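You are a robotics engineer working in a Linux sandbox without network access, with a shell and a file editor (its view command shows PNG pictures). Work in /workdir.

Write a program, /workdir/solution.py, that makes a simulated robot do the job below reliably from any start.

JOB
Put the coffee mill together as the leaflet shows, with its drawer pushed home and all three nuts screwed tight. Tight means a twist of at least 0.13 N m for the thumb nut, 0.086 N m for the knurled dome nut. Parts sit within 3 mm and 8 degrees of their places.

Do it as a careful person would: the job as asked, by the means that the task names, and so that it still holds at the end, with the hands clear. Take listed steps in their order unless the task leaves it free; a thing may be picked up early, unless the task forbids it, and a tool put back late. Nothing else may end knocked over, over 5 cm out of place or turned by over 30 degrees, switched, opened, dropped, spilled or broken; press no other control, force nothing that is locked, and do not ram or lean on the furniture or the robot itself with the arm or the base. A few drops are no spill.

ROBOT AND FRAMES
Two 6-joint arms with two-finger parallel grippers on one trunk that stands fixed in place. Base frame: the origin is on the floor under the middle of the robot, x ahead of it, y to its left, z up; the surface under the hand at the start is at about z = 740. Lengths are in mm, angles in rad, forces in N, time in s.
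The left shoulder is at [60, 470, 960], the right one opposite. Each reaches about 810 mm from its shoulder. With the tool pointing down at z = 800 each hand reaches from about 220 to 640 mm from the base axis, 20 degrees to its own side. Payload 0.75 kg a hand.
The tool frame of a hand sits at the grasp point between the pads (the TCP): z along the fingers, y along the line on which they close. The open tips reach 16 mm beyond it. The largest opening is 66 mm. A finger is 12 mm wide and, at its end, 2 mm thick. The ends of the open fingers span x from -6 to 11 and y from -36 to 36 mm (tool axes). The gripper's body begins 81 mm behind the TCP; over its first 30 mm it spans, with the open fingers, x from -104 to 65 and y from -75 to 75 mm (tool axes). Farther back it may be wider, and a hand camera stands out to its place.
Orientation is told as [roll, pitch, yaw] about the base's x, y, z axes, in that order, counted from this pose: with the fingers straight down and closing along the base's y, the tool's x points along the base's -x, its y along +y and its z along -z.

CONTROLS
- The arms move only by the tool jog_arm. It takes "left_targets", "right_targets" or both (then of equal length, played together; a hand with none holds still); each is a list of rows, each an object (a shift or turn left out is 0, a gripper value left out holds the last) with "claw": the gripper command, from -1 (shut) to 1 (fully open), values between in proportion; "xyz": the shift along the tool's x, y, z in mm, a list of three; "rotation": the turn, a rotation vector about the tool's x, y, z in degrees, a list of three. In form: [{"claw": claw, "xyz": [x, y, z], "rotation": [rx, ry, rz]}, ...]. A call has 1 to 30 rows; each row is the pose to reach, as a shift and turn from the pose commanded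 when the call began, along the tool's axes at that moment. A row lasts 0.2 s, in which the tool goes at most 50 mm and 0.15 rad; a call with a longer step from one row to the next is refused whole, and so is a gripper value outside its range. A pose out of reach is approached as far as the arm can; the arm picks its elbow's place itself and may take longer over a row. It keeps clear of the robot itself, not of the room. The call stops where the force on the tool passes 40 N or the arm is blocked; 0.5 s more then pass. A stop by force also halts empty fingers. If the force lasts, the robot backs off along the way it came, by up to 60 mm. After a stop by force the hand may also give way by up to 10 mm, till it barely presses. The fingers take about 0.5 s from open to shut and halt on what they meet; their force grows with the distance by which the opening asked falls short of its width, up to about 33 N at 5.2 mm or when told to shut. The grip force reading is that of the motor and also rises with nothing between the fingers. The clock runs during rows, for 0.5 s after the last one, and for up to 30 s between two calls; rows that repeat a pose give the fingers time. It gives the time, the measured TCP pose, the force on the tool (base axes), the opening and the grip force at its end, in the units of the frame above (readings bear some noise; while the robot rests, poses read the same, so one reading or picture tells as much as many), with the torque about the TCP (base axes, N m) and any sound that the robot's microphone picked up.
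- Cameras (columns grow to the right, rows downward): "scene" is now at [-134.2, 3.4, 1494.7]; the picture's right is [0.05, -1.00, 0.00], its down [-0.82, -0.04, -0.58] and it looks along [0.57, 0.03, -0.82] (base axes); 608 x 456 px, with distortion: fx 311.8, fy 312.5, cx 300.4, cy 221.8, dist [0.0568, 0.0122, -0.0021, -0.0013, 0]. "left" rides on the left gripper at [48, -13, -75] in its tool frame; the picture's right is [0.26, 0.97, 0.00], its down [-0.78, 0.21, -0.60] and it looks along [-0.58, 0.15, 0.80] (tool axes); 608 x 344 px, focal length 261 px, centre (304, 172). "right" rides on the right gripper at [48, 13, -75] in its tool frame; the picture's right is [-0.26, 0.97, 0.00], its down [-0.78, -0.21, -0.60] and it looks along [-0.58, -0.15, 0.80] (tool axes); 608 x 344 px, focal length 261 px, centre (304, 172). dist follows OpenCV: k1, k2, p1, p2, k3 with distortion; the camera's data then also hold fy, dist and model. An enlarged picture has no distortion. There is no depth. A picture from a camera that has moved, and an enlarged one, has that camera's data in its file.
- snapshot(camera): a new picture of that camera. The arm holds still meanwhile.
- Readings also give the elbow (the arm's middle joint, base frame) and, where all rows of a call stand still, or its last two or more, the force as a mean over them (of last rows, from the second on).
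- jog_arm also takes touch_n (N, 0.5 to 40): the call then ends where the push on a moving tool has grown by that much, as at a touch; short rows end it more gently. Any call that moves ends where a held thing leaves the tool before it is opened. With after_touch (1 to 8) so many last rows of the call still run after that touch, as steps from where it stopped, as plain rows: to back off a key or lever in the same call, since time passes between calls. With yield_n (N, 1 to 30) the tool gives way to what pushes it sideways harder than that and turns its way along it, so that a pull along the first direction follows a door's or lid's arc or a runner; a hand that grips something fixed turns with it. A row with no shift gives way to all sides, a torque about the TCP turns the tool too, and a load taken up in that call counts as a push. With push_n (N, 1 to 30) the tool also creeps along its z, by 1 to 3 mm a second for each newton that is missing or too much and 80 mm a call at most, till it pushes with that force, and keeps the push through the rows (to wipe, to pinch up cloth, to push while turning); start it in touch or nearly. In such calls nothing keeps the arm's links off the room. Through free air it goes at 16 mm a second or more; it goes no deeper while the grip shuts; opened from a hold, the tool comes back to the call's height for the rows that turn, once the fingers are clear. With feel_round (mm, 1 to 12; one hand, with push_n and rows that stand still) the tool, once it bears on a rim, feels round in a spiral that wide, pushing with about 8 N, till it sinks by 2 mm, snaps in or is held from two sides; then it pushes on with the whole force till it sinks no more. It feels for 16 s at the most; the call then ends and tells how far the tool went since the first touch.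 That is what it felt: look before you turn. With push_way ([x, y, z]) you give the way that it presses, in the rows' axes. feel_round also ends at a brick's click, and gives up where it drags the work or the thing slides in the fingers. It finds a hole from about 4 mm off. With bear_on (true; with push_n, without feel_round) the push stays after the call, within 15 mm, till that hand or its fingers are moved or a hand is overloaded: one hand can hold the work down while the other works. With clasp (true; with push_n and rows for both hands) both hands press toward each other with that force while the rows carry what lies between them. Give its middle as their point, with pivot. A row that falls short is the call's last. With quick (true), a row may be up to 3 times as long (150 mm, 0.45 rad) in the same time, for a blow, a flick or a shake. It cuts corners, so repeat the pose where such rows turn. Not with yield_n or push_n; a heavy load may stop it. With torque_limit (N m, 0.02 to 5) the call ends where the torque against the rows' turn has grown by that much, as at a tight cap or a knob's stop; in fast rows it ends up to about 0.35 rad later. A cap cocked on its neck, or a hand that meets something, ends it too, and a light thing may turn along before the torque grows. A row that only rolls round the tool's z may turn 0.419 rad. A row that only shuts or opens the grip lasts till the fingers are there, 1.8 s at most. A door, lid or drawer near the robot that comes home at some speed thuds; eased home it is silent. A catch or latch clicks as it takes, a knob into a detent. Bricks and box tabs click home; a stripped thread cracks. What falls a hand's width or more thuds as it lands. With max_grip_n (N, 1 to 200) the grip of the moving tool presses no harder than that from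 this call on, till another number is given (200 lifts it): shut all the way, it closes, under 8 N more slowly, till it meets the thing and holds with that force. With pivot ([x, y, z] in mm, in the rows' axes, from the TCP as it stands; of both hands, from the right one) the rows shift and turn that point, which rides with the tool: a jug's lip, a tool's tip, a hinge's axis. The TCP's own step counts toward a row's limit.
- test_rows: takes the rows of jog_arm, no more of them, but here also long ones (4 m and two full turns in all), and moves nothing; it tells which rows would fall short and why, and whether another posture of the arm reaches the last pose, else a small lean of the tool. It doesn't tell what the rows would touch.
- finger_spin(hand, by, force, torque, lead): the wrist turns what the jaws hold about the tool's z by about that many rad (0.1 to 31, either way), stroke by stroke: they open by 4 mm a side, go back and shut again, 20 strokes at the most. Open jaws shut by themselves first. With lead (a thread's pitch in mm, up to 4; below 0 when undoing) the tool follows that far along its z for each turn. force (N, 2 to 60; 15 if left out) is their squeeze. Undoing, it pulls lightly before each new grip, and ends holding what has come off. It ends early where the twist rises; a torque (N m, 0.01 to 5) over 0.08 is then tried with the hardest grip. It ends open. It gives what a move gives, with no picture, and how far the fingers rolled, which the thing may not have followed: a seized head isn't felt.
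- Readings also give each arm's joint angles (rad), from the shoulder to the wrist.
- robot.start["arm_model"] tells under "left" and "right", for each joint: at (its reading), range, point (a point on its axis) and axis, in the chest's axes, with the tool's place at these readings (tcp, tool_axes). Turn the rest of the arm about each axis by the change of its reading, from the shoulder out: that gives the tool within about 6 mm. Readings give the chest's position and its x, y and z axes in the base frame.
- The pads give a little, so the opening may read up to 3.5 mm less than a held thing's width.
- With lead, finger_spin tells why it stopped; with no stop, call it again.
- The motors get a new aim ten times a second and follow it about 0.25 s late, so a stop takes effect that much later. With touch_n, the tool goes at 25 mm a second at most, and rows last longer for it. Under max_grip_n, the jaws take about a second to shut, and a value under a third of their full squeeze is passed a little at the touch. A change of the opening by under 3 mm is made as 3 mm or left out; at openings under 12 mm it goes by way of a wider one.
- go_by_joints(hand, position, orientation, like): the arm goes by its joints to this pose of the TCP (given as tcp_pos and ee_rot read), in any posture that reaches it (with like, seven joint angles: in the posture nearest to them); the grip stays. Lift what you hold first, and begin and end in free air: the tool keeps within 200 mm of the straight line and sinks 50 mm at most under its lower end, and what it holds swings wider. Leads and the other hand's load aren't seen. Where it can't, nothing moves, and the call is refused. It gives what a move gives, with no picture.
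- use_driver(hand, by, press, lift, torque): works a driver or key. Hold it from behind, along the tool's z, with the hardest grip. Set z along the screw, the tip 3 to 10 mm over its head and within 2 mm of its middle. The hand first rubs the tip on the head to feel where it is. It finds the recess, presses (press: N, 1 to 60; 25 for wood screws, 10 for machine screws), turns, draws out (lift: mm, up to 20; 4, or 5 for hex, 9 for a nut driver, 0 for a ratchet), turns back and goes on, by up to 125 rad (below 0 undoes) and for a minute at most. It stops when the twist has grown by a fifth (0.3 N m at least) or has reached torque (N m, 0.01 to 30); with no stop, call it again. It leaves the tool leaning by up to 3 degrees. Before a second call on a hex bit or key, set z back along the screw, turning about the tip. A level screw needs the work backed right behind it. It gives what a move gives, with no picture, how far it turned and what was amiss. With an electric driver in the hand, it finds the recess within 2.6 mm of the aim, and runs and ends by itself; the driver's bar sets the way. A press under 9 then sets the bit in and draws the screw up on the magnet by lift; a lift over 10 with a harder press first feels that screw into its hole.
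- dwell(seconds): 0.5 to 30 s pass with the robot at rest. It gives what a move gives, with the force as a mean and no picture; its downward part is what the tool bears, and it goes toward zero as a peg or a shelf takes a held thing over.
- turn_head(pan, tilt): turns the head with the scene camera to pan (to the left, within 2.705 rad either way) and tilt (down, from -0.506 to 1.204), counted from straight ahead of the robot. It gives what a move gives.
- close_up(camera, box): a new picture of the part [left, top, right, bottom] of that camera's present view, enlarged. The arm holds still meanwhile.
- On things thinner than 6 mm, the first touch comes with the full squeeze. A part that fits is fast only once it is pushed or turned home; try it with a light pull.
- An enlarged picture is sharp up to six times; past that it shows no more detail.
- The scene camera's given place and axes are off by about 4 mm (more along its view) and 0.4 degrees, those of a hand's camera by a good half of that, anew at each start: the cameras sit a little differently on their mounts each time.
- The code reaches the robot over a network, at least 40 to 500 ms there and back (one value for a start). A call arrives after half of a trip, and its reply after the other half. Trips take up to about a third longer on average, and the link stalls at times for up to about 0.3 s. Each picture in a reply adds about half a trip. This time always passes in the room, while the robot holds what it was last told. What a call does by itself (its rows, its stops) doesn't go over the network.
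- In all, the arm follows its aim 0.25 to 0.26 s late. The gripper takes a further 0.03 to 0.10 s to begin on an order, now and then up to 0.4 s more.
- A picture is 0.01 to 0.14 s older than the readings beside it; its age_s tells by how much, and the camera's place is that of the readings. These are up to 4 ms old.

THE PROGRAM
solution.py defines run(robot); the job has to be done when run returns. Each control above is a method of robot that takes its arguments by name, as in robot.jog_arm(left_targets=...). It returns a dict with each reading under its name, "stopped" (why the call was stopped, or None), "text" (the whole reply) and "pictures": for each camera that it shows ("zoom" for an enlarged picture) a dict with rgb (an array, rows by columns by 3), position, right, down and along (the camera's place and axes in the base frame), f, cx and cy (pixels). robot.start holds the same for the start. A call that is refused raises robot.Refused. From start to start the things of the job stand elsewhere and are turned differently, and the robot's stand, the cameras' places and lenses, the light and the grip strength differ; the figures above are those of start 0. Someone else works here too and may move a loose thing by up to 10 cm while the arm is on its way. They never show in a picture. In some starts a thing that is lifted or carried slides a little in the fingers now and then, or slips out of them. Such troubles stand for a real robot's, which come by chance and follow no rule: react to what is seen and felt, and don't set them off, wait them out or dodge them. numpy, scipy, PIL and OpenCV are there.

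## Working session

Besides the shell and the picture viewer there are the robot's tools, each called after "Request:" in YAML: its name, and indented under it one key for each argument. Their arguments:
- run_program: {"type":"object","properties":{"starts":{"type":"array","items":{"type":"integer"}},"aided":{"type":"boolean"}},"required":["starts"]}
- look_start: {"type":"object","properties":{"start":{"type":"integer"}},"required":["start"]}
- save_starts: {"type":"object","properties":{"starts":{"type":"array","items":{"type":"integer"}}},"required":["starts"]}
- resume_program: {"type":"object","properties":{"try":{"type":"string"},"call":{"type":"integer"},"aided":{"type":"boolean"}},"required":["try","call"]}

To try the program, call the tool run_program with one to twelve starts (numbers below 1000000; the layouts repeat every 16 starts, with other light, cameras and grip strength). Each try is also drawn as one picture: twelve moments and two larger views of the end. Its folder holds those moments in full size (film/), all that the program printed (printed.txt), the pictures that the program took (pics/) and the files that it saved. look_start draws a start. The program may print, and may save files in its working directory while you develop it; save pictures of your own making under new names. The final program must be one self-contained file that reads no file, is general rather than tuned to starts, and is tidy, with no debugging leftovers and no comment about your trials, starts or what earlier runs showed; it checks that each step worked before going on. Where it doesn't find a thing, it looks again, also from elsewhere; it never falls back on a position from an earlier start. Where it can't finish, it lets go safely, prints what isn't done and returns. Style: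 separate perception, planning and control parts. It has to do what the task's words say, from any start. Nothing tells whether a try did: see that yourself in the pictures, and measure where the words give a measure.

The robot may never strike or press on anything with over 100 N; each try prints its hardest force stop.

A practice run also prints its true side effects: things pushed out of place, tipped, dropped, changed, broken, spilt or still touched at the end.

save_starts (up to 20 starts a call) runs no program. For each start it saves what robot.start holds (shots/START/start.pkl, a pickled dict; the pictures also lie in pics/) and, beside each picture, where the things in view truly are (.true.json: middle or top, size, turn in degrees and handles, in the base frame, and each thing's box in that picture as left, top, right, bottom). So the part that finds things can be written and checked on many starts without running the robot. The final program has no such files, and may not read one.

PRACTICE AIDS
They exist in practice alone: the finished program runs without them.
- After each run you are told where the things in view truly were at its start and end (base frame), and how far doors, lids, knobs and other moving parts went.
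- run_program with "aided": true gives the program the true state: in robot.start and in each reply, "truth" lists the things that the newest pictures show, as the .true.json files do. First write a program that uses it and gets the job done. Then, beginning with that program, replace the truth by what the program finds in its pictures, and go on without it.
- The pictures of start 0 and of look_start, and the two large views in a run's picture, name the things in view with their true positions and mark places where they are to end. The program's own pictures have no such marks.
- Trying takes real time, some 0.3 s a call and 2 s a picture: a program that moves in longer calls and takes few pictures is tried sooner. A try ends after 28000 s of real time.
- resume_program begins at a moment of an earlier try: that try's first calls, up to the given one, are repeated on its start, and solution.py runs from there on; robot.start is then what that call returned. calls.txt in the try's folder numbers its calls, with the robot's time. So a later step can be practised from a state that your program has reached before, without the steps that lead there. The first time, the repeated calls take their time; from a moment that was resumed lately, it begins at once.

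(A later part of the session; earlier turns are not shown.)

```bash
cd /workdir && cat src/f_plan.py src/g_hand.py
```

```text
# =============================================================================
# Planning: room for the hand, grips and ways.
# =============================================================================


class Solid:
    """Convex pieces that move together, to measure their distance from other things."""

    def __init__(self, *pieces):
        self.pieces = [np.reshape(piece, (-1, 3)) for piece in pieces]
        self.corners = np.concatenate(self.pieces)
        self.planes = [np.unique(ConvexHull(piece).equations.round(3), axis=0).astype(np.float32) for piece in self.pieces]

    def distance(self, points, limit):
        """The distance to the nearest of the points, negative inside, and limit at the most."""
        for piece, planes in zip(self.pieces, self.planes):
            near = points[np.all((points > piece.min(0) - limit) & (points < piece.max(0) + limit), axis=1)]
            if len(near):
                limit = min(limit, float((near @ planes[:, :3].T + planes[:, 3]).max(1).min()))
        return limit


def hand_solid(opening, *loads):
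    """The gripper in the tool frame, with the boxes round what it carries: pairs of a mesh and its pose."""
    finger = finger_lofts(opening, -72.0)[0]
    carried = [apply(pose, block(*zip(mesh.corners.min(0), mesh.corners.max(0)))) for mesh, pose in loads]
    return Solid(finger, finger * [1, -1, 1], block((-104, 65), (-75, 75), (-200, -81)),
                 block((-30, 65), (-45, 45), (-81, -68)), *carried)


ROBOT_PLATE = Mesh(block((150, 182), (-320, 320), (800, 835)))


class Room:
    """Bodies on the table that a hand has to keep clear of."""

    def __init__(self, bodies, boards=()):
        self.boards = boards
        self.points = np.concatenate([ROBOT_PLATE.skin, *(apply(pose, mesh.skin) for mesh, pose in bodies)])

    def floor(self, points, border=0.0):
        """The height of the table or board under each point."""
        heights = np.full(len(points), TABLE_Z)
        for mesh, pose in self.boards:
            over = np.all(np.abs(apply(inverse(pose), points)[:, :2]) < mesh.corners.max(0)[:2] + border, axis=1)
            heights[over] = BOARD_Z
        return heights

    def headroom(self, solid, pose):
        corners = apply(pose, solid.corners)
        return float((corners[:, 2] - self.floor(corners, 3.0)).min())

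    def clearance(self, solid, pose, limit=20.0):
        corners = apply(pose, solid.corners)
        near = np.all((self.points > corners.min(0) - limit) & (self.points < corners.max(0) + limit), axis=1)
        return solid.distance(apply(inverse(pose), self.points[near]).astype(np.float32), limit)


def strain(arm, pose):
    """How awkward a pose is for an arm: 0 for an easy one, infinite where it is out of reach."""
    stretch, joints = arm.stretch(pose), arm.solve(pose)
    if stretch > 597 or not 0.3 < joints[4] < 2.1 or abs(joints[3]) > 1.7 or abs(joints[5]) > 2.9:
        return np.inf
    excess = np.array([(stretch - 500) / 60, (stretch - 560) / 20, (0.7 - joints[4]) / 0.25, (abs(joints[5]) - 2.5) / 0.4])
    return float((np.maximum(excess, 0.0) ** 2).sum())


class Grip:
    """The tool's pose in a part's frame, the width that it holds and the opening to come with."""

    def __init__(self, point, tips, azimuth, lean, width, opening, cost=0.0, middle=2.5):
        """The pads meet the part at point and reach down to the height tips. A lean lowers the camera's side."""
        angle = np.radians(lean)
        beyond = (point[2] - tips - 5 * abs(np.sin(angle))) / np.cos(angle)
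        self.pose = shift(point) @ turn(Z, azimuth) @ turn(Y, -lean) @ TOOL_DOWN @ shift(-middle, 0.0, beyond - 16.0)
        self.point, self.lean, self.width, self.opening = point, lean, width, opening
        self.cost = cost + (lean / 25) ** 2


LEANS = range(-30, 51, 5)
GRIPS = {
    "box": [Grip(apply(turn(Z, side), (0, 46.5, 82.5)), 76.5, side + flip, lean, 47, 63, side % 180 == 0)
            for side in range(0, 360, 90) for flip in (0, 180) for lean in LEANS],
    "drawer": [Grip((0, -17, 22), 12, 90, lean, 56, 66) for lean in LEANS],
    "ring": [Grip((0, 0, 19.5), 13.5, azimuth, lean, 44, 62) for azimuth in range(30, 360, 60) for lean in LEANS],
    "spindle": [Grip((0, 0, 49), 49 - 7 * np.cos(np.radians(lean)) - 5 * np.sin(np.radians(lean)), azimuth, lean, 10, 40)
                for azimuth in range(0, 360, 15) for lean in range(0, 36, 5)],
    "hopper": [Grip((0, 0, 46.5), 37, side + off, lean, 22, 42, (off / 15) ** 2)
               for side in (90, 270) for off in (-30, -15, 0, 15, 30) for lean in LEANS],
    "crank": [Grip((0, 0, 7), 2, side + off, lean, 20, 44, (off / 15) ** 2 + side / 90)
              for side in (0, 180) for off in (-30, -15, 0, 15, 30) for lean in LEANS],
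    "thumb nut": [Grip((0, 0, 10), 4, azimuth, lean, 20, 42, middle=0.0) for azimuth in range(0, 360, 15) for lean in LEANS],
    "dome nut": [Grip((0, 0, 8), 2.5, azimuth, lean, 22, 44, middle=0.0) for azimuth in range(0, 360, 15) for lean in LEANS]}
STAND_OFF = 65.0
DRAWER_PUSH = Grip((0, -38, 19), 16.5, 90, 30, 30, 30, middle=-1.33)


def backed(pose, distance):
    return pose @ shift(0.0, 0.0, -distance)


def raised(pose, height):
    return shift(0.0, 0.0, height) @ pose


def crowding(room, grip, tool):
    """How narrow it is for the open hand on its way to a grip: 0 in the open, infinite where it would hit."""
    solid = hand_solid(grip.opening)
    gap_left = min(room.clearance(solid, backed(tool, distance), 15.0) for distance in (0.0, 20.0, STAND_OFF))
    return np.inf if gap_left < 2.5 or room.headroom(solid, tool) < -4.0 else ((15.0 - gap_left) / 6) ** 2


def arc(first, last, lift):
    """Joint angles from 0 to 1 along a way that the shoulder raises by lift rad in between."""
    def course(share):
        rise = lift * min(1.0, share / 0.2, (1 - share) / 0.2)
        ahead = np.clip((share - 0.15) / 0.7, 0.0, 1.0) if lift else share
        return first + (last - first) * ahead + rise * np.array([0.0, -1.0, 0.0, 0.0, 0.6, 0.0])

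    return course


def plan_way(arm, room, solid, first, last):
    """The lowest arc between two postures that is nowhere nearer to things than at its ends, or than 25 mm."""
    def gaps(course):
        poses = [arm.forward(course(share)) for share in np.linspace(0.0, 1.0, 25)]
        return np.array([min(room.clearance(solid, pose, 25.0), room.headroom(solid, pose)) for pose in poses])

    best = None
    for lift in (0.0, 0.06, 0.12, 0.2, 0.3, 0.4):
        course = arc(first, last, lift)
        along = gaps(course)
        wanted = np.minimum(np.minimum(along[0] + np.arange(25) * 3.0, along[-1] + np.arange(25)[::-1] * 3.0), 25.0)
        short = (wanted - along).max()
        if best is None or short < best[0]:
            best = short, course
        if short < 2.0:
            break
    return best[1]


BOX_SOLID = Solid(block((-70, 70), (-70, 70), (0, LID_Z)))
WORK_X, WORK_Y, WORK_YAW = 303.0, -80.0, 180.0


def level(pose):
    """A pose of the box as it stands on the table."""
    middle = apply(pose, Z * LID_Z)
    return upright(middle[0], middle[1], TABLE_Z, yaw_of(pose))


def plan_box_ways(box, room):
    """Lists of poses that draw the box out from between the boards and turn it to where both hands reach it."""
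    start, yaw, best = box[:2, 3], yaw_of(box), None
    for aside in (0.0, 15.0, -15.0, 35.0, -35.0):
        goal = np.array([WORK_X, WORK_Y + aside])
        for slant in (0.0, 0.1, -0.1, 0.25, -0.25):
            out = np.array([WORK_X, start[1] + slant * (start[0] - WORK_X)]) if start[0] > WORK_X + 25 else start
            ways = []
            for angle in (wrap(WORK_YAW - yaw), wrap(WORK_YAW - yaw) - np.copysign(360.0, wrap(WORK_YAW - yaw))):
                draw = np.linspace(0, 1, 1 + int(length(out - start) / 15), endpoint=False)
                swivel = np.linspace(0, 1, 2 + int(max(length(goal - out) / 15, abs(angle) / 8)))
                ways.append([upright(*(start + (out - start) * s), TABLE_Z, yaw) for s in draw]
                            + [upright(*(out + (goal - out) * s), TABLE_Z, yaw + angle * s) for s in swivel])
            cost = abs(aside) / 10 + abs(slant) * 4 + max(20.0 - room.clearance(BOX_SOLID, pose) for pose in ways[0][2:] or ways[0])
            if best is None or cost < best[0]:
                best = cost, ways[:1]
    return best[1]


def plan_box_stroke(arms, way, room):
    """The arm and grip that take the box farthest along a way, and the poses up to there."""
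    best = (np.inf,)
    for name, arm in arms.items():
        for grip in GRIPS["box"]:
            worst = strain(arm, way[0] @ grip.pose) + 0.3 * strain(arm, backed(way[0] @ grip.pose, STAND_OFF))
            roll, count = arm.solve(way[0] @ grip.pose)[5], 0
            for pose in way if worst < np.inf else ():
                tool = pose @ grip.pose
                if strain(arm, tool) > max(worst, 6.0) or abs(arm.solve(tool)[5] - roll) > 1.0:
                    break
                roll, count = arm.solve(tool)[5], count + 1
            cost = grip.cost + worst + 0.5 * (len(way) - count) + 3.0 * (count < len(way))
            if count > 1 and cost < best[0]:
                cost += crowding(room, grip, way[0] @ grip.pose)
                best = min(best, (cost, name, grip, way[:count]), key=lambda choice: choice[0])
    return best[1:]


def plan_viewpoint(arm, target, distance):
    """A pose on the arm's own side from which the hand's camera sees a point between the open fingers."""
    facing = turn(Z, heading(target - arm.shoulder))
    poses = [shift(target) @ facing @ turn(Y, -lean) @ TOOL_DOWN @ shift(distance * 0.5, 0, -distance) for lean in range(0, 50, 5)]
    return min(poses, key=lambda pose: strain(arm, pose) + tilt_of(pose @ TOOL_DOWN) / 20)


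def seats(place, step):
    """A part's place in the box's frame, in each of the turns that will do."""
    return [place @ turn(Z, angle) for angle in np.arange(0.0, 360.0, step)]


class Step:
    """A part with its places and the way that it goes in. At each gate, so many mm short of its place, it enters something."""

    def __init__(self, name, places, way, above, gates, point=(0.0, 0.0, 0.0)):
        self.name, self.places, self.way = name, places, np.array(way, float)
        self.above, self.gates, self.point = above, gates, np.array(point, float)

    def short_of(self, place, distance):
        return shift(-self.way * distance) @ place


EAR_Z, CRANK_Z = LID_Z + 3.6, 149.0
STEPS = [Step("drawer", [shift(0, -28.4, 9.5)], Y, 112.0, [88.6], (0, 57, 0)),
         Step("ring", seats(shift(0, 0, POCKET_Z), 60), -Z, 32.0, [12.0]),
         Step("spindle", seats(shift(0, 0, POCKET_Z - 10), 15), -Z, 50.0, [25.0, 10.0]),
         Step("hopper", seats(upright(0, 0, LID_Z, 45), 180), -Z, 98.0, [45.0, 17.0], (0, 0, 30)),
         Step("thumb nut", seats(shift(STUD_XY, STUD_XY, EAR_Z), 15), -Z, 30.0, [STUD_TOP - EAR_Z]),
         Step("thumb nut", seats(shift(-STUD_XY, -STUD_XY, EAR_Z), 15), -Z, 30.0, [STUD_TOP - EAR_Z]),
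         Step("crank", seats(shift(0, 0, CRANK_Z), 15), -Z, 38.0, [22.5]),
         Step("dome nut", seats(shift(0, 0, CRANK_Z + 12), 15), -Z, 26.0, [10.5])]


def plan_place(arm, held, goals, room, opening):
    """The cost and the number of the goal at which a part that is held so is best put down."""
    solid, best = hand_solid(opening), (np.inf, 0)
    costs = [strain(arm, goal @ inverse(held)) + 0.5 * strain(arm, raised(goal @ inverse(held), 40.0))
             + (arm.solve(goal @ inverse(held))[5] / 2) ** 2 for goal in goals]
    for number in np.argsort(costs):
        if costs[number] >= best[0]:
            break
        gap_left = room.clearance(solid, goals[number] @ inverse(held), 10.0)
        best = min(best, (costs[number] + ((10.0 - gap_left) / 4) ** 2, number))
    return best


def plan_pick(arms, thing, goals, room, goal_room):
    """The cost, arm and grip with which a part is best taken to one of some goals."""
    choices, best = [], (np.inf, None, None)
    for name, arm in arms.items():
        for grip in GRIPS[thing.kind.name]:
            tool = thing.pose @ grip.pose
            choices.append((grip.cost + strain(arm, tool) + 0.3 * strain(arm, backed(tool, STAND_OFF)), name, grip))
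    for cost, name, grip in sorted(choices, key=lambda choice: choice[0]):
        if cost >= best[0]:
            break
        cost += crowding(room, grip, thing.pose @ grip.pose)
        if cost < best[0]:
            cost += plan_place(arms[name], inverse(grip.pose), goals, goal_room, grip.width)[0]
            best = min(best, (cost, name, grip), key=lambda choice: choice[0])
    return best

# =============================================================================
# Control: the hands.
# =============================================================================


class Trouble(Exception):
    """A step did not go as it should."""


class Link:
    """The robot's calls, with the newest readings kept."""

    def __init__(self, robot):
        self.robot, self.readings = robot, robot.start

    def call(self, name, **arguments):
        try:
            reply = getattr(self.robot, name)(**arguments)
        except self.robot.Refused as refusal:
            raise Trouble(f"{name} was refused: {refusal}") from refusal
        if "left_tcp_pos" in reply:
            self.readings = reply
        return reply


FULL_OPENING = 66.0
SAG = np.array([0.0, -17.0, -9.0, 0.0, 1.0, 0.0]) / 1000
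BIG = np.array([True, True, True, False, False, False])
MOST_SLACK = np.array([20.0, 60.0, 40.0, 6.0, 6.0, 6.0]) / 1000
OFFSET_SPREAD = np.array([25.0, 20.0, 25.0, 60.0, 50.0, 50.0]) / 1000
OFFSET_DRIFT = np.array([2.0, 2.5, 3.0, 6.0, 6.0, 6.0]) / 1000
ROW_TURN = 0.12


def claw_for(opening):
    return float(np.clip(2 * opening / FULL_OPENING - 1, -1.0, 1.0))


class Hand:
    """One arm with its gripper and camera. Its poses are true ones, as far as they are known."""

    def __init__(self, link, name):
        self.link, self.name = link, name
        start = link.robot.start
        self.arm = Kinematics(start["arm_model"][name], np.array(start["chest position"]))
        self.camera = Camera(link, name, start["pictures"][name])
        self.mount = inverse(self.read) @ View(start["pictures"][name]).pose
        self.slack, self.offsets, self.travel = np.zeros(6), np.zeros(6), 0.0
        self.load, self.load_doubt = None, None
        at_tool = self.arm.jacobian(self.joints)[:3] / 6.0
        self.doubt = np.linalg.inv(np.diag(OFFSET_SPREAD ** -2) + at_tool.T @ at_tool)

    def reading(self, key):
        return np.array(self.link.readings[f"{self.name}_{key}"])

    @property
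    def read(self):
        """The tool's pose as the motors tell it."""
        return pose_of(Rotation.from_euler("xyz", self.reading("ee_rot")).as_matrix(), self.reading("tcp_pos")) @ TOOL_DOWN

    @property
    def pose(self):
        return self.arm.forward(self.joints + self.offsets)

    @property
    def joints(self):
        return self.arm.solve(self.read)

    @property
    def opening(self):
        return float(self.reading("gripper_width"))

    def joints_for(self, pose):
        return self.arm.solve(pose) - self.offsets

    def call(self, name, **arguments):
        return self.link.call(name, hand=self.name, **arguments)

    def friction(self, joints):
        """How far the command has to lead each of the three big joints before it moves."""
        reach = length((self.arm.frames(joints)[1] - self.arm.shoulder)[:2])
        return np.array([3.5, np.clip(0.06 * reach - 16.0, 8.0, 18.0), 5.5, 0.0, 0.0, 0.0]) / 1000

    def play(self, path, opening=None, rows_each=1, **options):
        """Goes through joint angles, a row each. The big joints get a lead; the wrist's misses count half, as they scatter."""
        start = before = self.joints
        origin = inverse(self.arm.forward(start + SAG + self.slack))
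        slack, poses = self.slack * BIG, [HERE]
        for joints in path:
            way = np.clip((joints - before) / 0.002, -1.0, 1.0)
            slack = slack + way * np.maximum(self.friction(joints) - np.sign(way) * slack, 0.0)
            last, pose, before = poses[-1], origin @ self.arm.forward(joints + SAG + slack), joints
            step = gap(last, pose)
            count = max(rows_each, 1 + int(max(length(step[:3]) / 48.0, length(step[3:]) / 0.145)))
            poses += [between(last, pose, (k + 1) / count) for k in range(count)]
        claw = {} if opening is None else {"claw": claw_for(opening)}
        rows = [{"xyz": pose[:3, 3].tolist(), "rotation": np.degrees(rotvec_of(pose)).tolist(), **claw} for pose in poses[1:31]]
        reply = self.link.call("jog_arm", **{f"{self.name}_targets": rows}, **options)
        slid = np.clip(np.abs(self.joints - start) / 0.08, 0.0, 1.0)
        slack = slack + (before - self.joints) * np.where(BIG, 1.0 - slid, 0.5)
        self.slack = np.clip(slack, -MOST_SLACK, MOST_SLACK) * (reply["stopped"] is None)
        self.travel += 0.05 + length(self.joints - start)
        return reply

    def follow(self, course, step, **options):
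        """Goes along joint angles that are given as a function from 0 to 1, at step mm a row."""
        shares = np.linspace(0.0, 1.0, 21)
        poses = [self.arm.forward(course(share)) for share in shares]
        steps = np.array([gap(a, b) for a, b in zip(poses, poses[1:])])
        rates = np.maximum(np.linalg.norm(steps[:, :3], axis=1) / step, np.linalg.norm(steps[:, 3:], axis=1) / ROW_TURN)
        marks = np.r_[0.0, np.cumsum(rates + 1e-6)]
        count = int(np.ceil(marks[-1]))
        path = [course(share) for share in np.interp(np.arange(1, count + 1) / count * marks[-1], marks, shares)]
        for part in np.array_split(path, 1 + count // 27):
            reply = self.play(part, **options)
            if reply["stopped"]:
                break
        return reply

    def line(self, goal, step=15.0, **options):
        """Goes to a pose in a straight line."""
        start = self.pose
        return self.follow(lambda share: self.joints_for(between(start, goal, share)), step, **options)

    def travel_to(self, goal, room, opening=None):
        """Goes to a pose over whatever is in the way."""
        solid = hand_solid(max(self.opening, opening or 0.0), *([self.load.body] if self.load else []))
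        course = plan_way(self.arm, room, solid, self.joints + self.offsets, self.arm.solve(goal))
        return self.follow(lambda share: course(share) - self.offsets, 25.0 if self.load else 35.0, opening=opening)

    @property
    def carried(self):
        """The pose of what the hand holds."""
        return self.pose @ self.load.pose

    def tool_for(self, pose):
        """The tool's pose that brings what it holds to a pose."""
        return pose @ inverse(self.load.pose)

    def miss(self, goal, point):
        return gap(self.pose @ shift(point), goal @ shift(point))

    def nudge(self, goal, point=ORIGIN, way=Z, **options):
        """One small move of a point that rides with the tool. It is most exact across a way, and spares the big joints."""
        joints = self.joints
        weights = np.eye(6) / 0.009
        weights[:3, :3] = np.eye(3) / 0.5 - np.outer(way, way) * (1 / 0.5 - 1 / 1.0)
        effect = self.arm.jacobian(joints + self.offsets)
        effect[:3] -= cross_matrix(goal[:3, :3] @ point) @ effect[3:]
        effect, miss, choices = weights @ effect, weights @ self.miss(goal, point), []
        for free in product((False, True), repeat=3):
            used, step = np.r_[free, True, True, True], np.zeros(6)
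            step[used] = np.linalg.lstsq(effect[:, used], miss, rcond=None)[0]
            turned_round = (step * self.slack < 0) * np.minimum(np.abs(self.slack) / 0.01, 1.0) * BIG
            choices.append((length(effect @ step - miss) ** 2 + 0.2 * sum(free) + 1.5 * turned_round.sum(), step))
        return self.play([joints + min(choices, key=lambda choice: choice[0])[1]], rows_each=3, **options)

    def settle(self, goal, within=1.0, point=ORIGIN, way=Z, tries=5):
        """Brings a point that rides with the tool to its place, and the tool nearly to its axes."""
        for _ in range(tries):
            miss = self.miss(goal, point)
            along = miss[:3] @ way
            if max(length(miss[:3] - way * along), abs(along) * 0.6, length(miss[3:]) * 70.0) < within:
                break
            self.nudge(goal, point, way)

    def grip(self, opening, **options):
        """Opens or shuts the fingers to so many mm, and tells the opening that they come to."""
        self.link.call("jog_arm", **{f"{self.name}_targets": [{"claw": claw_for(opening)}]}, **options)
        return self.opening

    def look(self, points=None, margin=0.0):
        view = self.camera.close_up(self.pose @ self.mount, points, margin)
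        view.screens = [(finger_screen(self.opening), self.pose)]
        return view

    def locate(self, view, shape, expected, own_doubt, reach, screens=(), least=0.35):
        """Fits a resting thing in a view of this hand, and learns from it how far the joints' readings are off."""
        self.doubt = self.doubt + np.diag(OFFSET_DRIFT ** 2) * min(self.travel, 1.0)
        self.travel, before = 0.0, self.pose
        effect = -self.arm.jacobian(self.joints + self.offsets)
        effect[:3] -= cross_matrix(expected[:3, 3] - before[:3, 3]) @ effect[3:]
        spread = effect @ self.doubt @ effect.T + own_doubt
        roll = np.degrees(np.sqrt(np.trace(spread[3:, 3:]) / 3))
        rolls = np.arange(-2, 3) * 3.0 if roll > 2 else (-2.0, 0.0, 2.0) if roll > 0.8 else (0.0,)
        fit = fit_near([view], shape, expected, spread, reach, screens, rolls, (0.95, 1.0, 1.05) if reach > 12 else (1.0,))
        if fit.score >= least:
            gain = self.doubt @ effect.T @ np.linalg.inv(spread)
            self.offsets = self.offsets + gain @ gap(expected, fit.pose)
            self.doubt = self.doubt - gain @ (spread - fit.covariance) @ gain.T
            change = self.pose @ inverse(before)
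            fit.pose, view.pose = change @ fit.pose, change @ view.pose
            view.screens = [(mesh, change @ pose) for mesh, pose in view.screens]
        return fit

    def locate_load(self, view, screens=(), reach=4.0):
        """Fits what the hand holds in a view of its own."""
        tool, load = self.pose, self.load
        slide = doubt([1.5, 0.3, 1.5], [0.6, 3.0, 0.6], -load.pose[:3, 3])
        slide[3:, 3:] += np.outer(load.pose[:3, 2], load.pose[:3, 2]) * np.radians(load.kind.twist) ** 2
        axes = np.kron(np.eye(2), tool[:3, :3])
        fit = fit_near([view], load.kind.shape, self.carried, axes @ slide @ axes.T, reach, screens, (0.0,))
        if fit.score >= 0.3:
            load.pose = inverse(tool) @ fit.pose
        return fit

    def find_mount(self):
        """Finds from the open fingers how the camera sits on the hand."""
        fingers = finger_lines(self.opening)
        view = self.camera.close_up(self.mount, [[4, -33, 16], [4, 33, 16], [0, -36, -14], [0, 36, -14]], 8.0)
        fit = fit_near([view], [(fingers, HERE)], HERE, doubt(2.5, 0.2, view.eye), 10.0, rolls=(0.0,))
        if fit.score > 0.3:
            self.mount = inverse(fit.pose) @ self.mount
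        return fit
```

```bash
cd /workdir && cat src/h_job.py dev/plantest.py dev/surv.py; cat runs/017_start1/printed.txt | head -150
```

```text
# =============================================================================
# Control: the job.
# =============================================================================

BOX_DOUBT = doubt([8.0, 8.0, 0.3], [0.05, 0.05, 3.0])


class Job:
    def __init__(self, robot):
        self.link = Link(robot)
        self.hands = {name: Hand(self.link, name) for name in ("left", "right")}
        self.bench = None

    def park(self, hand):
        goal = shift(300.0, 470.0 * np.sign(hand.arm.shoulder[1]), 1080.0) @ TOOL_DOWN
        if length(gap(hand.pose, goal)[:3]) > 30:
            room = self.bench.room() if self.bench else Room([])
            hand.travel_to(goal, room, opening=FULL_OPENING)

    def look_round(self):
        for hand in self.hands.values():
            self.park(hand)
        self.bench.photograph()
        self.bench.survey()

    def sight_box(self, hand, reach, spread=BOX_DOUBT, view=None, screens=()):
        """Measures where the box is, and with that how the hand stands."""
        box = self.bench.box
        view = view or hand.look()
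        fit = hand.locate(view, self.bench.mill, level(box.pose), spread, reach, screens)
        if fit.score < 0.35:
            raise Trouble("the box is not where it was")
        box.pose = fit.pose
        return view

    def get_bearings(self):
        """Measures the cameras' and joints' errors, and finds the parts and the front of the box."""
        for hand in self.hands.values():
            hand.find_mount()
            self.park(hand)
        bench = self.bench = Bench(self.link)
        self.look_round()
        surveyed, places, views = bench.box.pose, [], []
        for hand in self.hands.values():
            bench.box.pose = level(surveyed)
            hand.travel_to(plan_viewpoint(hand.arm, apply(bench.box.pose, Z * 50), 190.0), bench.room())
            view = self.sight_box(hand, 45.0, doubt([12.0, 12.0, 0.3], [0.05, 0.05, 0.7]))
            places.append(bench.box.pose)
            views.append((view, bench.box.pose))
            self.park(hand)
        bench.box.pose = surveyed
        bench.aim_head(between(*places, 0.5))
        bench.box.pose = level(between(*places, 0.5))
        bench.survey()
        views.append((bench.plan, bench.box.pose))
        if sum(opening_shows(view, box) - opening_shows(view, box @ turn(Z, 180)) for view, box in views) < 0:
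            bench.box.pose = bench.box.pose @ turn(Z, 180)

    def move_box(self):
        bench = self.bench
        for _ in range(6):
            box = level(bench.box.pose)
            way = plan_box_ways(box, Room(bench.bodies(bench.box) + bench.boards))[0]
            miss = gap(box, way[-1])
            if length(miss[:2]) < 12 and abs(np.degrees(miss[5])) < 6:
                return
            name, grip, stroke = plan_box_stroke({name: hand.arm for name, hand in self.hands.items()}, way, bench.room(bench.box))
            hand = self.hands[name]
            self.make_way(hand)
            hand.travel_to(backed(box @ grip.pose, STAND_OFF), bench.room(), opening=grip.opening)
            self.sight_box(hand, 20.0)
            hand.line(backed(bench.box.pose @ grip.pose, 20.0))
            self.sight_box(hand, 6.0)
            hand.settle(backed(bench.box.pose @ grip.pose, 18.0), 1.0)
            hand.line(bench.box.pose @ grip.pose, 6.0)
            hand.settle(bench.box.pose @ grip.pose, 1.5)
            hand.grip(0.0)
            held = inverse(level(bench.box.pose)) @ hand.pose
            path = [hand.joints_for(pose @ held) for pose in stroke[1:]]
            for part in np.array_split(path, 1 + len(path) // 20):
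                if hand.play(part)["stopped"]:
                    break
            bench.box.pose = level(hand.pose @ inverse(held))
            hand.grip(grip.opening)
            hand.line(backed(hand.pose, 45.0))
            self.sight_box(hand, 15.0)
        raise Trouble("the box does not come to its place")

    def sight_part(self, hand, thing, reach, spread):
        view = hand.look(apply(thing.pose, thing.kind.mesh.corners), reach + 4.0)
        fit = hand.locate(view, thing.kind.shape, thing.pose, spread, reach, self.bench.bodies(thing))
        if fit.score < 0.35:
            raise Trouble(f"the {thing.kind.name} is not where it was")
        thing.pose = fit.pose

    def pick(self, thing, goals):
        bench, kind = self.bench, thing.kind
        room = bench.room(thing)
        cost, name, grip = plan_pick({name: hand.arm for name, hand in self.hands.items()}, thing, goals, room, room)
        if name is None:
            raise Trouble(f"no hand can take the {kind.name}")
        hand = self.hands[name]
        print("PICK", kind.name, name, grip.lean, round(cost, 1))  #dev
        self.make_way(hand)
        hand.travel_to(backed(thing.pose @ grip.pose, STAND_OFF), bench.room(), opening=FULL_OPENING)
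        lean = 4.0 if kind.tips else 0.5
        self.sight_part(hand, thing, 20.0, doubt([5, 5, 2], [lean, lean, 6 if kind.period else 0.01]))
        hand.line(backed(thing.pose @ grip.pose, 24.0))
        self.sight_part(hand, thing, 4.0, doubt([1.5, 1.5, 1.5], [lean / 2, lean / 2, 3 if kind.period else 0.01]))
        tool = thing.pose @ grip.pose
        hand.line(backed(tool, 12.0), 6.0, opening=grip.opening)
        hand.line(tool, 5.0)
        hand.settle(tool, 0.7)
        print("  at grip", g6(tool, hand.pose))  #dev
        held = inverse(hand.pose) @ thing.pose
        opening = hand.grip(0.0)
        print("  opening", opening, g6(tool, hand.pose), hand.reading("grip_force"))  #dev
        if not -4.0 < opening - grip.width < 2.0:
            hand.grip(grip.opening)
            hand.line(backed(hand.pose, STAND_OFF))
            raise Trouble(f"the {kind.name} is not between the fingers")
        hand.load = Thing(kind, shift(0.0, -apply(held, grip.point)[1], 0.0) @ held)
        bench.loose.remove(thing)
        hand.line(raised(hand.pose, 25.0), 6.0)
        hand.locate_load(hand.look(apply(hand.carried, kind.mesh.corners), 8.0))
        print("  held", g6(inverse(grip.pose), hand.load.pose), hand.opening)  #dev
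        return hand

    def make_way(self, hand):
        for other in self.hands.values():
            if other is not hand:
                self.park(other)

    def sight_work(self, hand, points=None, margin=0.0, reach=4.0):
        """Measures, in one picture, where the box is and how the part sits in the hand."""
        bench = self.bench
        view = hand.look(points, margin)
        self.sight_box(hand, reach, view=view, screens=[(hand.load.kind.mesh, hand.carried)])
        hand.locate_load(view, bench.bodies())

    def fit_drawer(self, step):
        bench, place = self.bench, step.places[0]
        hand = self.pick(bench.nearest("drawer"), [bench.box.pose @ step.short_of(place, 46.0)])
        hand.travel_to(hand.tool_for(raised(bench.box.pose @ step.short_of(place, step.above), 6.0)), bench.room())
        self.sight_work(hand, reach=15.0)
        for distance, height in ((106.0, 5.0), (101.0, 4.0), (97.0, 2.5), (94.0, 1.0), (92.0, 0.3), (89.0, 0.3), (85.0, 0.3)):
            self.feed(hand, step, raised(place, height), distance)
            if distance == 101.0:
                self.sight_work(hand)
        hand.line(self.aim(hand, step, raised(place, 1.0), 48.0), 5.0)
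        self.sight_work(hand)
        print("  drawer", g6(place, inverse(bench.box.pose) @ hand.carried), hand.reading("wrist_force"))  #dev
        drawer = inverse(bench.box.pose) @ hand.carried
        hand.grip(FULL_OPENING)
        hand.load = None
        hand.line(backed(hand.pose, 45.0))
        pusher = DRAWER_PUSH.pose
        start = bench.box.pose @ step.short_of(place, place[1, 3] - drawer[1, 3] + 8.0) @ pusher
        hand.line(raised(start, 35.0), opening=DRAWER_PUSH.opening)
        hand.line(start)
        hand.settle(start, 1.5)
        hand.look()
        hand.line(bench.box.pose @ step.short_of(place, 8.0) @ pusher, 6.0)
        hand.line(bench.box.pose @ step.short_of(place, -3.0) @ pusher, 2.0)
        print("  push", g6(bench.box.pose @ place @ pusher, hand.pose), hand.reading("wrist_force"))  #dev
        hand.line(raised(bench.box.pose @ step.short_of(place, 40.0) @ pusher, 15.0), opening=FULL_OPENING)
        view = self.sight_box(hand, 8.0, screens=[(DRAWER, bench.box.pose @ place)])
        fit = fit_near([view], [(DRAWER, HERE)], bench.box.pose @ place, doubt([0.5, 3, 0.5], 0.5), 6.0, bench.bodies(), (0.0,))
        bench.fitted.append(Thing(KINDS["drawer"], place))

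    def bring(self, step):
        """Takes a part and holds it over its place."""
        bench = self.bench
        hand = self.pick(bench.nearest(step.name), [bench.box.pose @ place for place in step.places])
        goals = [bench.box.pose @ place for place in step.places]
        place = step.places[plan_place(hand.arm, hand.load.pose, goals, bench.room(), hand.opening)[1]]
        hand.travel_to(hand.tool_for(bench.box.pose @ step.short_of(place, step.above)), bench.room())
        self.sight_work(hand, reach=15.0)
        return hand, place

    def off_place(self, hand, step, place):
        """How far the part in the hand is from its place, in the box's axes."""
        return gap(place @ shift(step.point), inverse(self.bench.box.pose) @ hand.carried @ shift(step.point))

    def aim(self, hand, step, place, distance):
        """The tool's pose that holds the part so far short of its place."""
        return hand.tool_for(self.bench.box.pose @ step.short_of(place, distance))

    def feed(self, hand, step, place, distance):
        """Moves the part a little, and tells how far it then is beside its way and short of its place."""
        hand.nudge(self.aim(hand, step, place, distance), apply(hand.load.pose, step.point), self.bench.box.pose[:3, :3] @ step.way)
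        off = self.off_place(hand, step, place)[:3]
        print("  feed %.1f" % distance, self.off_place(hand, step, place) * [1, 1, 1, 57, 57, 57], hand.reading("wrist_force"))  #dev
        return length(off - step.way * (off @ step.way)), -off @ step.way

    def line_up(self, hand, step, place, gate):
        """Brings the part straight before a gate."""
        hand.line(self.aim(hand, step, place, gate + 12.0), 6.0)
        self.feed(hand, step, place, gate + 9.0)
        self.sight_work(hand, apply(hand.carried, hand.load.kind.mesh.corners), 22.0)
        for distance in (6.5, 4.0, 3.0, 2.5, 2.5, 2.5):
            if self.feed(hand, step, place, gate + distance)[0] < 0.8 and distance < 5:
                break

    def enter(self, hand, step, place, gate):
        for _ in range(6):
            self.line_up(hand, step, place, gate)
            for depth in (1.0, 4.0, 5.5):
                if self.feed(hand, step, place, gate - depth)[1] < gate - 2.5:
                    return
        raise Trouble(f"the {step.name} does not go in")

    def fit_part(self, step):
        bench = self.bench
        hand, place = self.bring(step)
        for gate in step.gates:
            self.enter(hand, step, place, gate)
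        hand.line(self.aim(hand, step, place, -1.5), 4.0)
        print("  down", self.off_place(hand, step, place) * [1, 1, 1, 57, 57, 57], hand.reading("wrist_force"))  #dev
        self.sight_work(hand, apply(hand.carried, hand.load.kind.mesh.corners), 22.0)
        print("  seen", self.off_place(hand, step, place) * [1, 1, 1, 57, 57, 57], hand.reading("wrist_force"))  #dev
        kind = hand.load.kind
        place = place @ turn(Z, yaw_of(inverse(bench.box.pose @ place) @ hand.carried) if kind.name == "spindle" else 0.0)
        hand.grip(hand.opening + 14.0)
        hand.load = None
        hand.line(backed(hand.pose, 55.0))
        hand.grip(FULL_OPENING)
        view = self.sight_box(hand, 6.0, screens=[(kind.mesh, bench.box.pose @ place)])
        fit = fit_near([view], kind.shape, bench.box.pose @ place, doubt(2.0, 2.0), 5.0, bench.bodies(), (0.0,))
        bench.fitted.append(Thing(kind, place))
exec(open('/workdir/dev/lib.py').read())
LOG['on']=False
NAMES={'hopper':'mill hopper','ring':'ring burr','crank':'mill crank','drawer':'mill drawer','spindle':'burr spindle','thumb nut':'thumb nut','dome nut':'knurled dome nut'}
for n in map(int,sys.argv[1:]):
    st=pickle.load(open('shots/%d/start.pkl'%n,'rb'))
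    arms={k:Kinematics(st['arm_model'][k],np.array(st['chest position'])) for k in('left','right')}
    cache='pics/bench%d.pkl'%n
    b=Bench.__new__(Bench); P,T=pickle.load(open('runs/008_start%d/survey.pkl'%n,'rb'))
    b.box,b.fitted,b.loose,b.boards,b.cups=None,[],[],[],[]
    if not os.path.exists(cache):
        b.views=[View(p) for p in P]; b.head=b.views[0].pose
        poses=[v.pose for v in b.views]
        b.survey()
        pickle.dump(([(t.kind.name,t.pose) for t in b.loose],[p for _,p in b.boards],b.cups[0][1]),open(cache,'wb'))
    L,B,C=pickle.load(open(cache,'rb'))
    b.loose=[Thing(KINDS[k],p) for k,p in L]; b.boards=list(zip(BOARDS.values(),B)); b.cups=[(CUP,C)]
    b.box=Thing(KINDS['box'],upright(WORK_X,WORK_Y,TABLE_Z,WORK_YAW)); out=[]; t0=time.time()
    for step in STEPS:
        th=[t for t in b.loose if t.kind.name==step.name][0]
        goals=[b.box.pose@(step.short_of(p,46) if step.name=='drawer' else p) for p in step.places]
        cost,name,grip=plan_pick(arms,th,goals,b.room(th),b.room(th))
        out.append('%s %s %s %.1f'%(step.name[:3],name and name[0],grip and grip.lean,cost))
        b.loose.remove(th); b.fitted.append(Thing(th.kind,step.places[0]))
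    print(n,' | '.join(out),'%.0fs'%(time.time()-t0))
exec(open('/workdir/dev/lib.py').read())
NAMES={'box':'coffee mill box','hopper':'mill hopper','ring':'ring burr','crank':'mill crank','drawer':'mill drawer','spindle':'burr spindle','thumb nut':'thumb nut','dome nut':'knurled dome nut'}
imgs=[]
for f in sys.argv[1:]:
    P,truth=pickle.load(open(f+'/survey.pkl','rb')); t0=time.time()
    plan=plan_view([View(p) for p in P],(190,820),(-500,570),0.7); S=Survey(plan); line=[]
    for n in ('box','hopper','ring','crank','drawer','spindle','thumb nut','thumb nut','dome nut'):
        k=KINDS[n]; fit=S.find(k)
        if fit is None: line.append(n+' NONE'); continue
        S.add(k.mesh,fit.pose); c=apply(fit.pose,k.mesh.middle)
        t=min([t for t in truth if t['name']==NAMES[n]],key=lambda t:length(c-t['centre']))
        e=c-t['centre']
        line.append('%s %.2f d%.0f y%.0f t%.0f/%.0f'%(n[:3],fit.score,length(e[:2]),wrap(yaw_of(fit.pose)-t['yaw'],k.period) if k.period else 0,tilt_of(fit.pose),t.get('tilt',0)))
    B=[]
    for s in BOARDS:
        fit=S.find_board(s); B.append((BOARDS[s],fit.pose)); line.append('%.2f'%fit.score)
    print(f[-2:],'|'.join(line),'%.0fs'%(time.time()-t0))
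    imgs.append(draw(plan,S.bodies+B,gamma=1)[:700,80:1500])
sheet(imgs[:4],'pics/a.png',1)
  [1] other 0.76 n483 [ 0.9  2.3 -1.7  0.   0.1  0.1]
  [2] other 0.75 n490 [-3.1 -0.1  4.3 -0.1 -0.1 -0.2]
  [3] box 0.64 n424 [ 1.6 17.5 -6.9  4.  -1.6 -4.1]
  [4] box 0.52 n400 [  4.1   1.9 -13.   -3.7  -0.8   1.8]
  [5] box 0.68 n428 [-3.7  0.3 -0.8  0.2  0.3  0.5]
  [6] box 0.78 n249 [ 0.3 -3.5  0.6 -0.2  0.1 -0.4]
  [7] box 0.73 n276 [ 0.   0.1 -0.  -0.  -0.1  0. ]
  [8] box 0.79 n318 [ 2.4 -0.1  0.3 -0.  -0.5 -1.3]
  [9] box 0.76 n279 [ 2.6  3.1  2.9 -0.1  0.3  0.4]
  [10] box 0.77 n306 [ 0.1  0.   0.9 -0.2 -0.2  0.1]
  [11] box 0.75 n292 [ 0.2 -0.  -0.3 -0.4  0.3 -0.3]
== SAVED box call 45
PICK drawer left 15 0.5
  [12] drawer 0.64 n483 [ 5.3  0.   1.   0.4 -0.2 -0.5]
  [13] drawer 0.60 n549 [ 0.6 -0.2  0.5 -0.2  0.1 -0.1]
  at grip [ 0.13 -0.39  0.62 -0.12 -0.34  0.05]
  opening 55.0 [-0.39  0.08  0.69 -0.02 -0.21  0.01] 32.8
  [14] drawer 0.58 n556 [-0.   0.  -0.6  0.  -0.1  0.2]
  held [ 0.49 -0.19  1.09  0.26 -0.03 -0.17] 55.0
  [15] box 0.64 n319 [-7.8 -4.5 -0.4  0.1  0.2  0.2]
  [16] drawer 0.62 n430 [ 0.  -0.2 -0.1 -0.1 -0.  -0.1]
  feed 106.0 [   2.46 -107.3    -1.84   -0.29   -0.12    0.1 ] [-4.1  7.6  2.9]
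  feed 101.0 [  -0.16 -100.42   -0.91   -0.15   -0.06    0.1 ] [-4.7  8.   2.7]
  [17] box 0.57 n297 [ 0.2  0.1  0.  -0.1  0.  -0.1]
  [18] drawer 0.62 n429 [-0.   0.1  0.   0.1 -0.   0. ]
  feed 97.0 [  0.39 -97.79  -2.06  -0.16  -0.33  -0.05] [-5.4  8.1  3.4]
  feed 94.0 [ -0.71 -94.95  -0.8    0.03  -0.12  -0.05] [-3.8  8.   3.2]
  feed 92.0 [ -0.35 -91.68  -0.03   0.15  -0.04  -0.04] [-4.3  8.4  4.5]
  feed 89.0 [  0.37 -88.19   0.13   0.26  -0.07   0.07] [-4.9  8.7  3.6]
  feed 85.0 [ -0.51 -84.77   0.1   -0.11   0.21   0.27] [-4.4  7.8  4.7]
  [19] box 0.52 n248 [ 1.3 -0.4  0.4 -0.3 -0.1  0.9]
  [20] drawer 0.53 n338 [ 0.   0.3 -0.   0.3 -0.   0.1]
  drawer [ -0.54 -49.27   0.39  -0.47  -0.04  -0.95] [-3.8 10.9  6.4]
  push [ 3.09  1.46 -4.3   0.51 -0.08  0.29] [-6.  13.9  3.3]
  [21] box 0.62 n500 [-3.3  0.9 -0.5  0.3  0.2 -0.8]
  [22] drawer 0.53 n135 [-0.1 -0.   0.1  0.1 -0.1 -0. ]
== SAVED drawer call 84
PICK ring left 25 6.4
  [23] ring 0.81 n277 [ 3.8  0.1 -0.6  0.2  0.1 -0.7]
  [24] ring 0.82 n352 [ 0.2 -0.1  0.1 -0.  -0.1 -0.2]
  at grip [-0.35  0.49 -0.02  0.04  0.5  -0.23]
  opening 43.5 [-0.15  0.69 -0.12  0.04  0.5  -0.23] 32.6
  [25] ring 0.82 n353 [-0.1 -0.6  0.1 -0.1 -0.1  0.1]
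  held [-0.97  0.1   0.33 -0.66 -0.04 -0.03] 43.5
  [26] box 0.74 n211 [ 0.2 -0.4 -0.2  0.3  0.2 -0. ]
  [27] ring 0.78 n182 [-0.2  0.1 -0.1  0.   0.1 -0.1]
  feed 21.0 [ 0.04 -1.51 16.59 -0.46 -0.17 -0.07] [  4.1 -17.4  -5. ]
  [28] box 0.73 n133 [-0.  -0.3 -0.2 -0.1  0.  -0.1]
  [29] ring 0.78 n275 [-0.  0.  0.  0.  0.  0.]
  feed 18.5 [ 0.43 -1.55 17.8  -0.41 -0.16  0.14] [ 2.  -8.5 -4.3]
  feed 16.0 [-0.61 -0.16 17.2   0.38  0.21  0.11] [  1.5 -10.2  -5.4]
  feed 11.0 [-0.18 -0.2  11.51  0.14  0.12 -0.14] [-1.7  5.1  4.4]
  feed 8.0 [-0.15 -0.53  4.78 -0.24  0.03 -0.17] [-0.9  1.2  2.5]
  down [-0.16  0.23  1.02 -0.02  0.09 -0.2 ] [-0.5 -1.   8. ]
  [30] box 0.81 n77 [ 0.1 -0.1  0.2 -0.  -0.1  0. ]
  [31] ring 0.78 n215 [-0.   0.  -0.   0.1  0.1 -0.1]
  seen [-0.15  0.18  0.74 -0.09 -0.07 -0.3 ] [-0.5 -1.   8. ]
  [32] box 0.73 n183 [-0.2  0.1 -0.1  0.  -0.1  0.1]
  [33] ring 0.75 n108 [ 0.3 -0.3  0.6  0.   0.2 -0.1]
== SAVED ring call 112
PICK spindle left 30 3.5
  [34] spindle 0.59 n168 [  2.6  -1.8   0.1   0.5  -0.  -10.6]
  [35] spindle 0.61 n204 [ 0.6  0.3 -0.2  0.   0.1 -2.7]
  at grip [-0.04 -0.64  0.62  0.22  0.42 -0.2 ]
  opening 9.0 [ 0.89 -1.15  0.95  0.05  0.11 -0.12] 33.1
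  [36] spindle 0.54 n65 [ 2.1 -1.7 -0.5 -1.6 -1.9  0.2]
  held [-1.8   0.3   2.29 -0.44 -2.94 -0.19] 9.0
  [37] box 0.62 n229 [-0.8  0.9  0.5  0.   0.3  0.2]
  [38] spindle 0.49 n63 [ 0.7 -0.8 -0.5 -0.6 -0.5 -0.1]
  feed 34.0 [-0.82 -0.97 34.72 -0.02  0.16  0.13] [ 0.6 -1.1  2.6]
  [39] box 0.58 n276 [-0.3  0.1 -0.2  0.1  0.2 -0.1]
  [40] spindle 0.50 n63 [ 1.4 -1.9 -0.6 -1.9 -1.3  0.1]
  feed 31.5 [ 2.68 -1.75 27.3  -0.39 -0.14  0.12] [-5.5 13.1 -1.6]
  feed 29.0 [-0.79 -0.31 29.67 -0.21 -0.04 -0.12] [-4.3 10.3  0.1]
  feed 28.0 [-1.96  0.69 30.02  0.14  0.14  0.02] [-0.7 -0.2  2.2]
  feed 27.5 [ 0.57 -0.81 26.08 -0.02 -0.38 -0.24] [-0.3 -3.2  1.8]
  feed 27.5 [ 0.27 -0.46 25.86  0.05 -0.3  -0.04] [ 1.  -2.6  1.4]
  feed 24.0 [ 0.16 -0.46 25.67  0.05 -0.3  -0.04] [-1.   1.6  2.4]
  feed 21.0 [-0.16  0.3  21.06 -0.06 -0.35 -0.03] [-1.4  3.6  1.9]
  feed 19.0 [ 0.72  0.63 20.77  0.77  0.02  0.16] [  6.6 -13.6  -3.3]
  [41] box 0.61 n281 [-0.2  0.2  0.2  0.2  0.2  0.1]
  [42] spindle 0.54 n58 [-0.5  1.6 -0.1  2.2  0.8 -0.7]
  feed 16.5 [-0.69  0.31 19.    0.18  0.25 -0.42] [  7.  -14.2  -3.3]
  feed 14.0 [-0.05  0.34 16.95  0.45  0.33 -0.34] [  6.1 -13.2  -2.7]
  feed 9.0 [ 1.24 -0.13  9.47  0.41 -0.15  0.14] [0.2 2.3 2.4]
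  feed 6.0 [ 1.04 -0.19  8.66  0.37 -0.05  0.07] [-3.8  9.   5.3]
  feed 4.5 [-0.39  1.83  8.35  0.87  0.33  0.05] [-2.8  5.4  7.1]
  feed 19.0 [-0.51  1.3  21.31  0.02  0.25 -0.14] [-6.2 13.3 -0.8]
  [43] box 0.65 n288 [ 0.1 -0.4 -0.1 -0.3 -0.4 -0.1]
  [44] spindle 0.48 n62 [ 0.5 -0.4 -0.5 -0.1 -0.3  0.2]
  feed 16.5 [-1.28  1.81 18.16  0.04  0.24  0.1 ] [ 0.6 -3.2  2. ]
  feed 14.0 [-0.83  0.32 14.46 -0.    0.35 -0.03] [ 1.7 -4.5  1.8]
  feed 13.0 [-1.04  0.41 13.86 -0.    0.36 -0.03] [ 2.4 -4.4  2.5]
  feed 12.5 [-0.81  0.5  13.6   0.06  0.1   0.08] [ 1.4 -3.3  2.7]
  feed 12.5 [-0.54  0.22 12.04  0.21  0.07  0.06] [-1.   1.1  1.1]
  feed 9.0 [-0.3   0.06 11.22  0.15  0.04  0.18] [-0.2  1.8  2.2]
  feed 6.0 [-0.34  0.4   8.24  0.1   0.03  0.08] [ 0.6 -1.6  5.6]
  feed 4.5 [-0.55  1.05  8.18  0.26 -0.01  0.04] [-0.5  1.2  7.4]
  feed 19.0 [-0.25  1.69 22.68  0.45 -0.01 -0.03] [  5.6 -13.4  -3.8]
  [45] box 0.65 n289 [ 0.3 -0.1 -0.4 -0.1 -0.2  0.1]
  [46] spindle 0.47 n60 [ 0.2 -0.3 -0.  -0.1 -0.1  0.4]
  feed 16.5 [-0.21 -1.31 17.42  0.49  0.36  0.12] [  5.7 -14.8  -3.1]
  feed 14.0 [-0.42  0.4  16.51  0.13  0.12 -0.18] [-3.8 12.5  0.3]
  feed 9.0 [-0.11  0.57  9.57 -0.16  0.04 -0.13] [-4.6 11.   0.4]
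  feed 6.0 [-0.23  0.96  8.37 -0.16  0.04 -0.13] [-2.1  6.3  1.7]
  feed 4.5 [-1.73  3.29  8.06  0.44  0.35  0.04] [ 1.6 -3.3  6.7]
  feed 19.0 [-0.72  1.11 21.78  0.2   0.19 -0.09] [-4.6 11.4  0. ]
  [47] box 0.67 n283 [ 0.2 -0.2  0.2 -0.1 -0.  -0.1]
  [48] spindle 0.50 n61 [ 0.4 -0.2 -0.2 -0.2 -0.4 -0.1]
  feed 16.5 [ 1.    0.9  16.3  -0.07 -0.01  0.13] [-4.6 10.   0.5]
  feed 14.0 [-0.76  0.87 15.68  0.13 -0.13  0.22] [-3.   6.   1.9]
  feed 13.0 [-0.85  0.87 14.34 -0.07 -0.11  0.2 ] [-3.1  4.3  0.4]
  feed 12.5 [-0.84  0.8  12.16 -0.02 -0.07  0.11] [ 0.7 -2.9  2.8]
  feed 12.5 [-0.63  0.47 11.9  -0.08 -0.27 -0.07] [-2.9  4.1  1. ]
  feed 9.0 [-0.94  0.66  9.14  0.04 -0.25 -0.12] [ 2.3 -4.8  2.1]
  feed 6.0 [-0.85  0.41  7.88  0.22 -0.21 -0.17] [ 3.8 -9.   4.7]
  feed 4.5 [-1.1   0.84  7.93  0.32  0.3  -0.13] [ 4.2 -9.   8.2]
  feed 19.0 [-0.53  0.35 20.95  0.06  0.06 -0.18] [-4.8 13.8 -1.3]
  [49] box 0.68 n280 [ 0.   0.1 -0.1 -0.  -0.  -0. ]
  [50] spindle 0.50 n63 [-2.6  3.3  1.3  3.7  2.6 -0.8]
  feed 16.5 [ 1.24 -1.79 16.1  -0.14 -0.43 -0.29] [  6.7 -13.5  -4.4]
  feed 14.0 [ 1.35 -0.75 15.11  0.41 -0.1   0.13] [  6.2 -13.9  -4.4]
  feed 13.0 [ 1.15 -0.85 12.12  0.35  0.05 -0.05] [0.3 3.1 1.2]
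  feed 12.5 [ 1.05  0.07 10.57 -0.1  -0.18 -0.15] [-5.1 12.8 -0.7]
  feed 12.5 [-0.35 -0.05 12.92 -0.51  0.08 -0.02] [-4.  13.1 -1. ]
  feed 9.0 [-1.34  1.76 12.15  0.19  0.34 -0.  ] [ 1.2 -2.5  2.1]
  feed 6.0 [ 0.16 -0.42  5.67  0.03  0.18 -0.12] [ 0.9 -0.5  3. ]
  down [ 0.03 -0.44 -3.23 -0.12  0.07  0.07] [-0.4  1.2  1.7]
  [51] box 0.72 n231 [ 0.1 -0.1  0.3  0.1 -0.   0.1]
  [52] spindle 0.56 n34 [ 0.2 -0.8  0.3 -0.8 -0.4  0.3]
  seen [-0.21  0.1  -3.32  0.81  0.4   0.35] [-0.4  1.2  1.7]
  [53] box 0.72 n265 [-0.4  0.3 -0.5  0.1  0.1 -0. ]
  [54] spindle 0.52 n107 [-0.6  0.1 -2.5 -0.3 -0.3 -0.6]
== SAVED spindle call 188
PICK hopper right -30 3.7
  [55] hopper 0.63 n760 [ 8.7  4.4  4.9  0.2 -0.7 -0.1]
  [56] hopper 0.61 n787 [0.5 0.3 0.2 0.  0.1 0.1]
  at grip [ 0.42 -0.85 -0.55  0.05  0.27 -0.29]
  opening 21.4 [ 0.08 -0.9  -0.09  0.03  0.63  0.02] 33.4
  [57] hopper 0.59 n563 [ 0.8 -0.2 -0.3 -0.1 -0.2 -0.2]
  held [ 0.71  0.22  0.03 -0.03  0.44 -0.17] 21.4
  [58] box 0.47 n52 [ 6.1  0.6 -0.2 -0.  -0.   0. ]
  [59] hopper 0.56 n445 [-0.1  0.  -0.  -0.1  0.2  0. ]
  feed 54.0 [ 0.04  0.28 53.82  0.12 -0.05  0.01] [-0.3  0.3  1.1]
  [60] box 0.55 n47 [-0.1  0.5 -0.9 -0.  -0.1  0.4]
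  [61] hopper 0.56 n500 [ 0.1 -0.  -0.  -0.1 -0.2 -0. ]
  feed 51.5 [-0.51  0.99 50.39  0.12 -0.03 -0.25] [-0.1 -0.1  1. ]
  feed 49.0 [-0.89  0.28 48.01  0.07 -0.06 -0.04] [-0.5  1.7  1. ]
  feed 48.0 [-0.89  0.38 47.81  0.07 -0.06 -0.05] [-1.5 -0.9  0.4]
  feed 47.5 [-0.97  0.5  47.41  0.1  -0.09 -0.08] [-2.3 -6.  -1.1]
```

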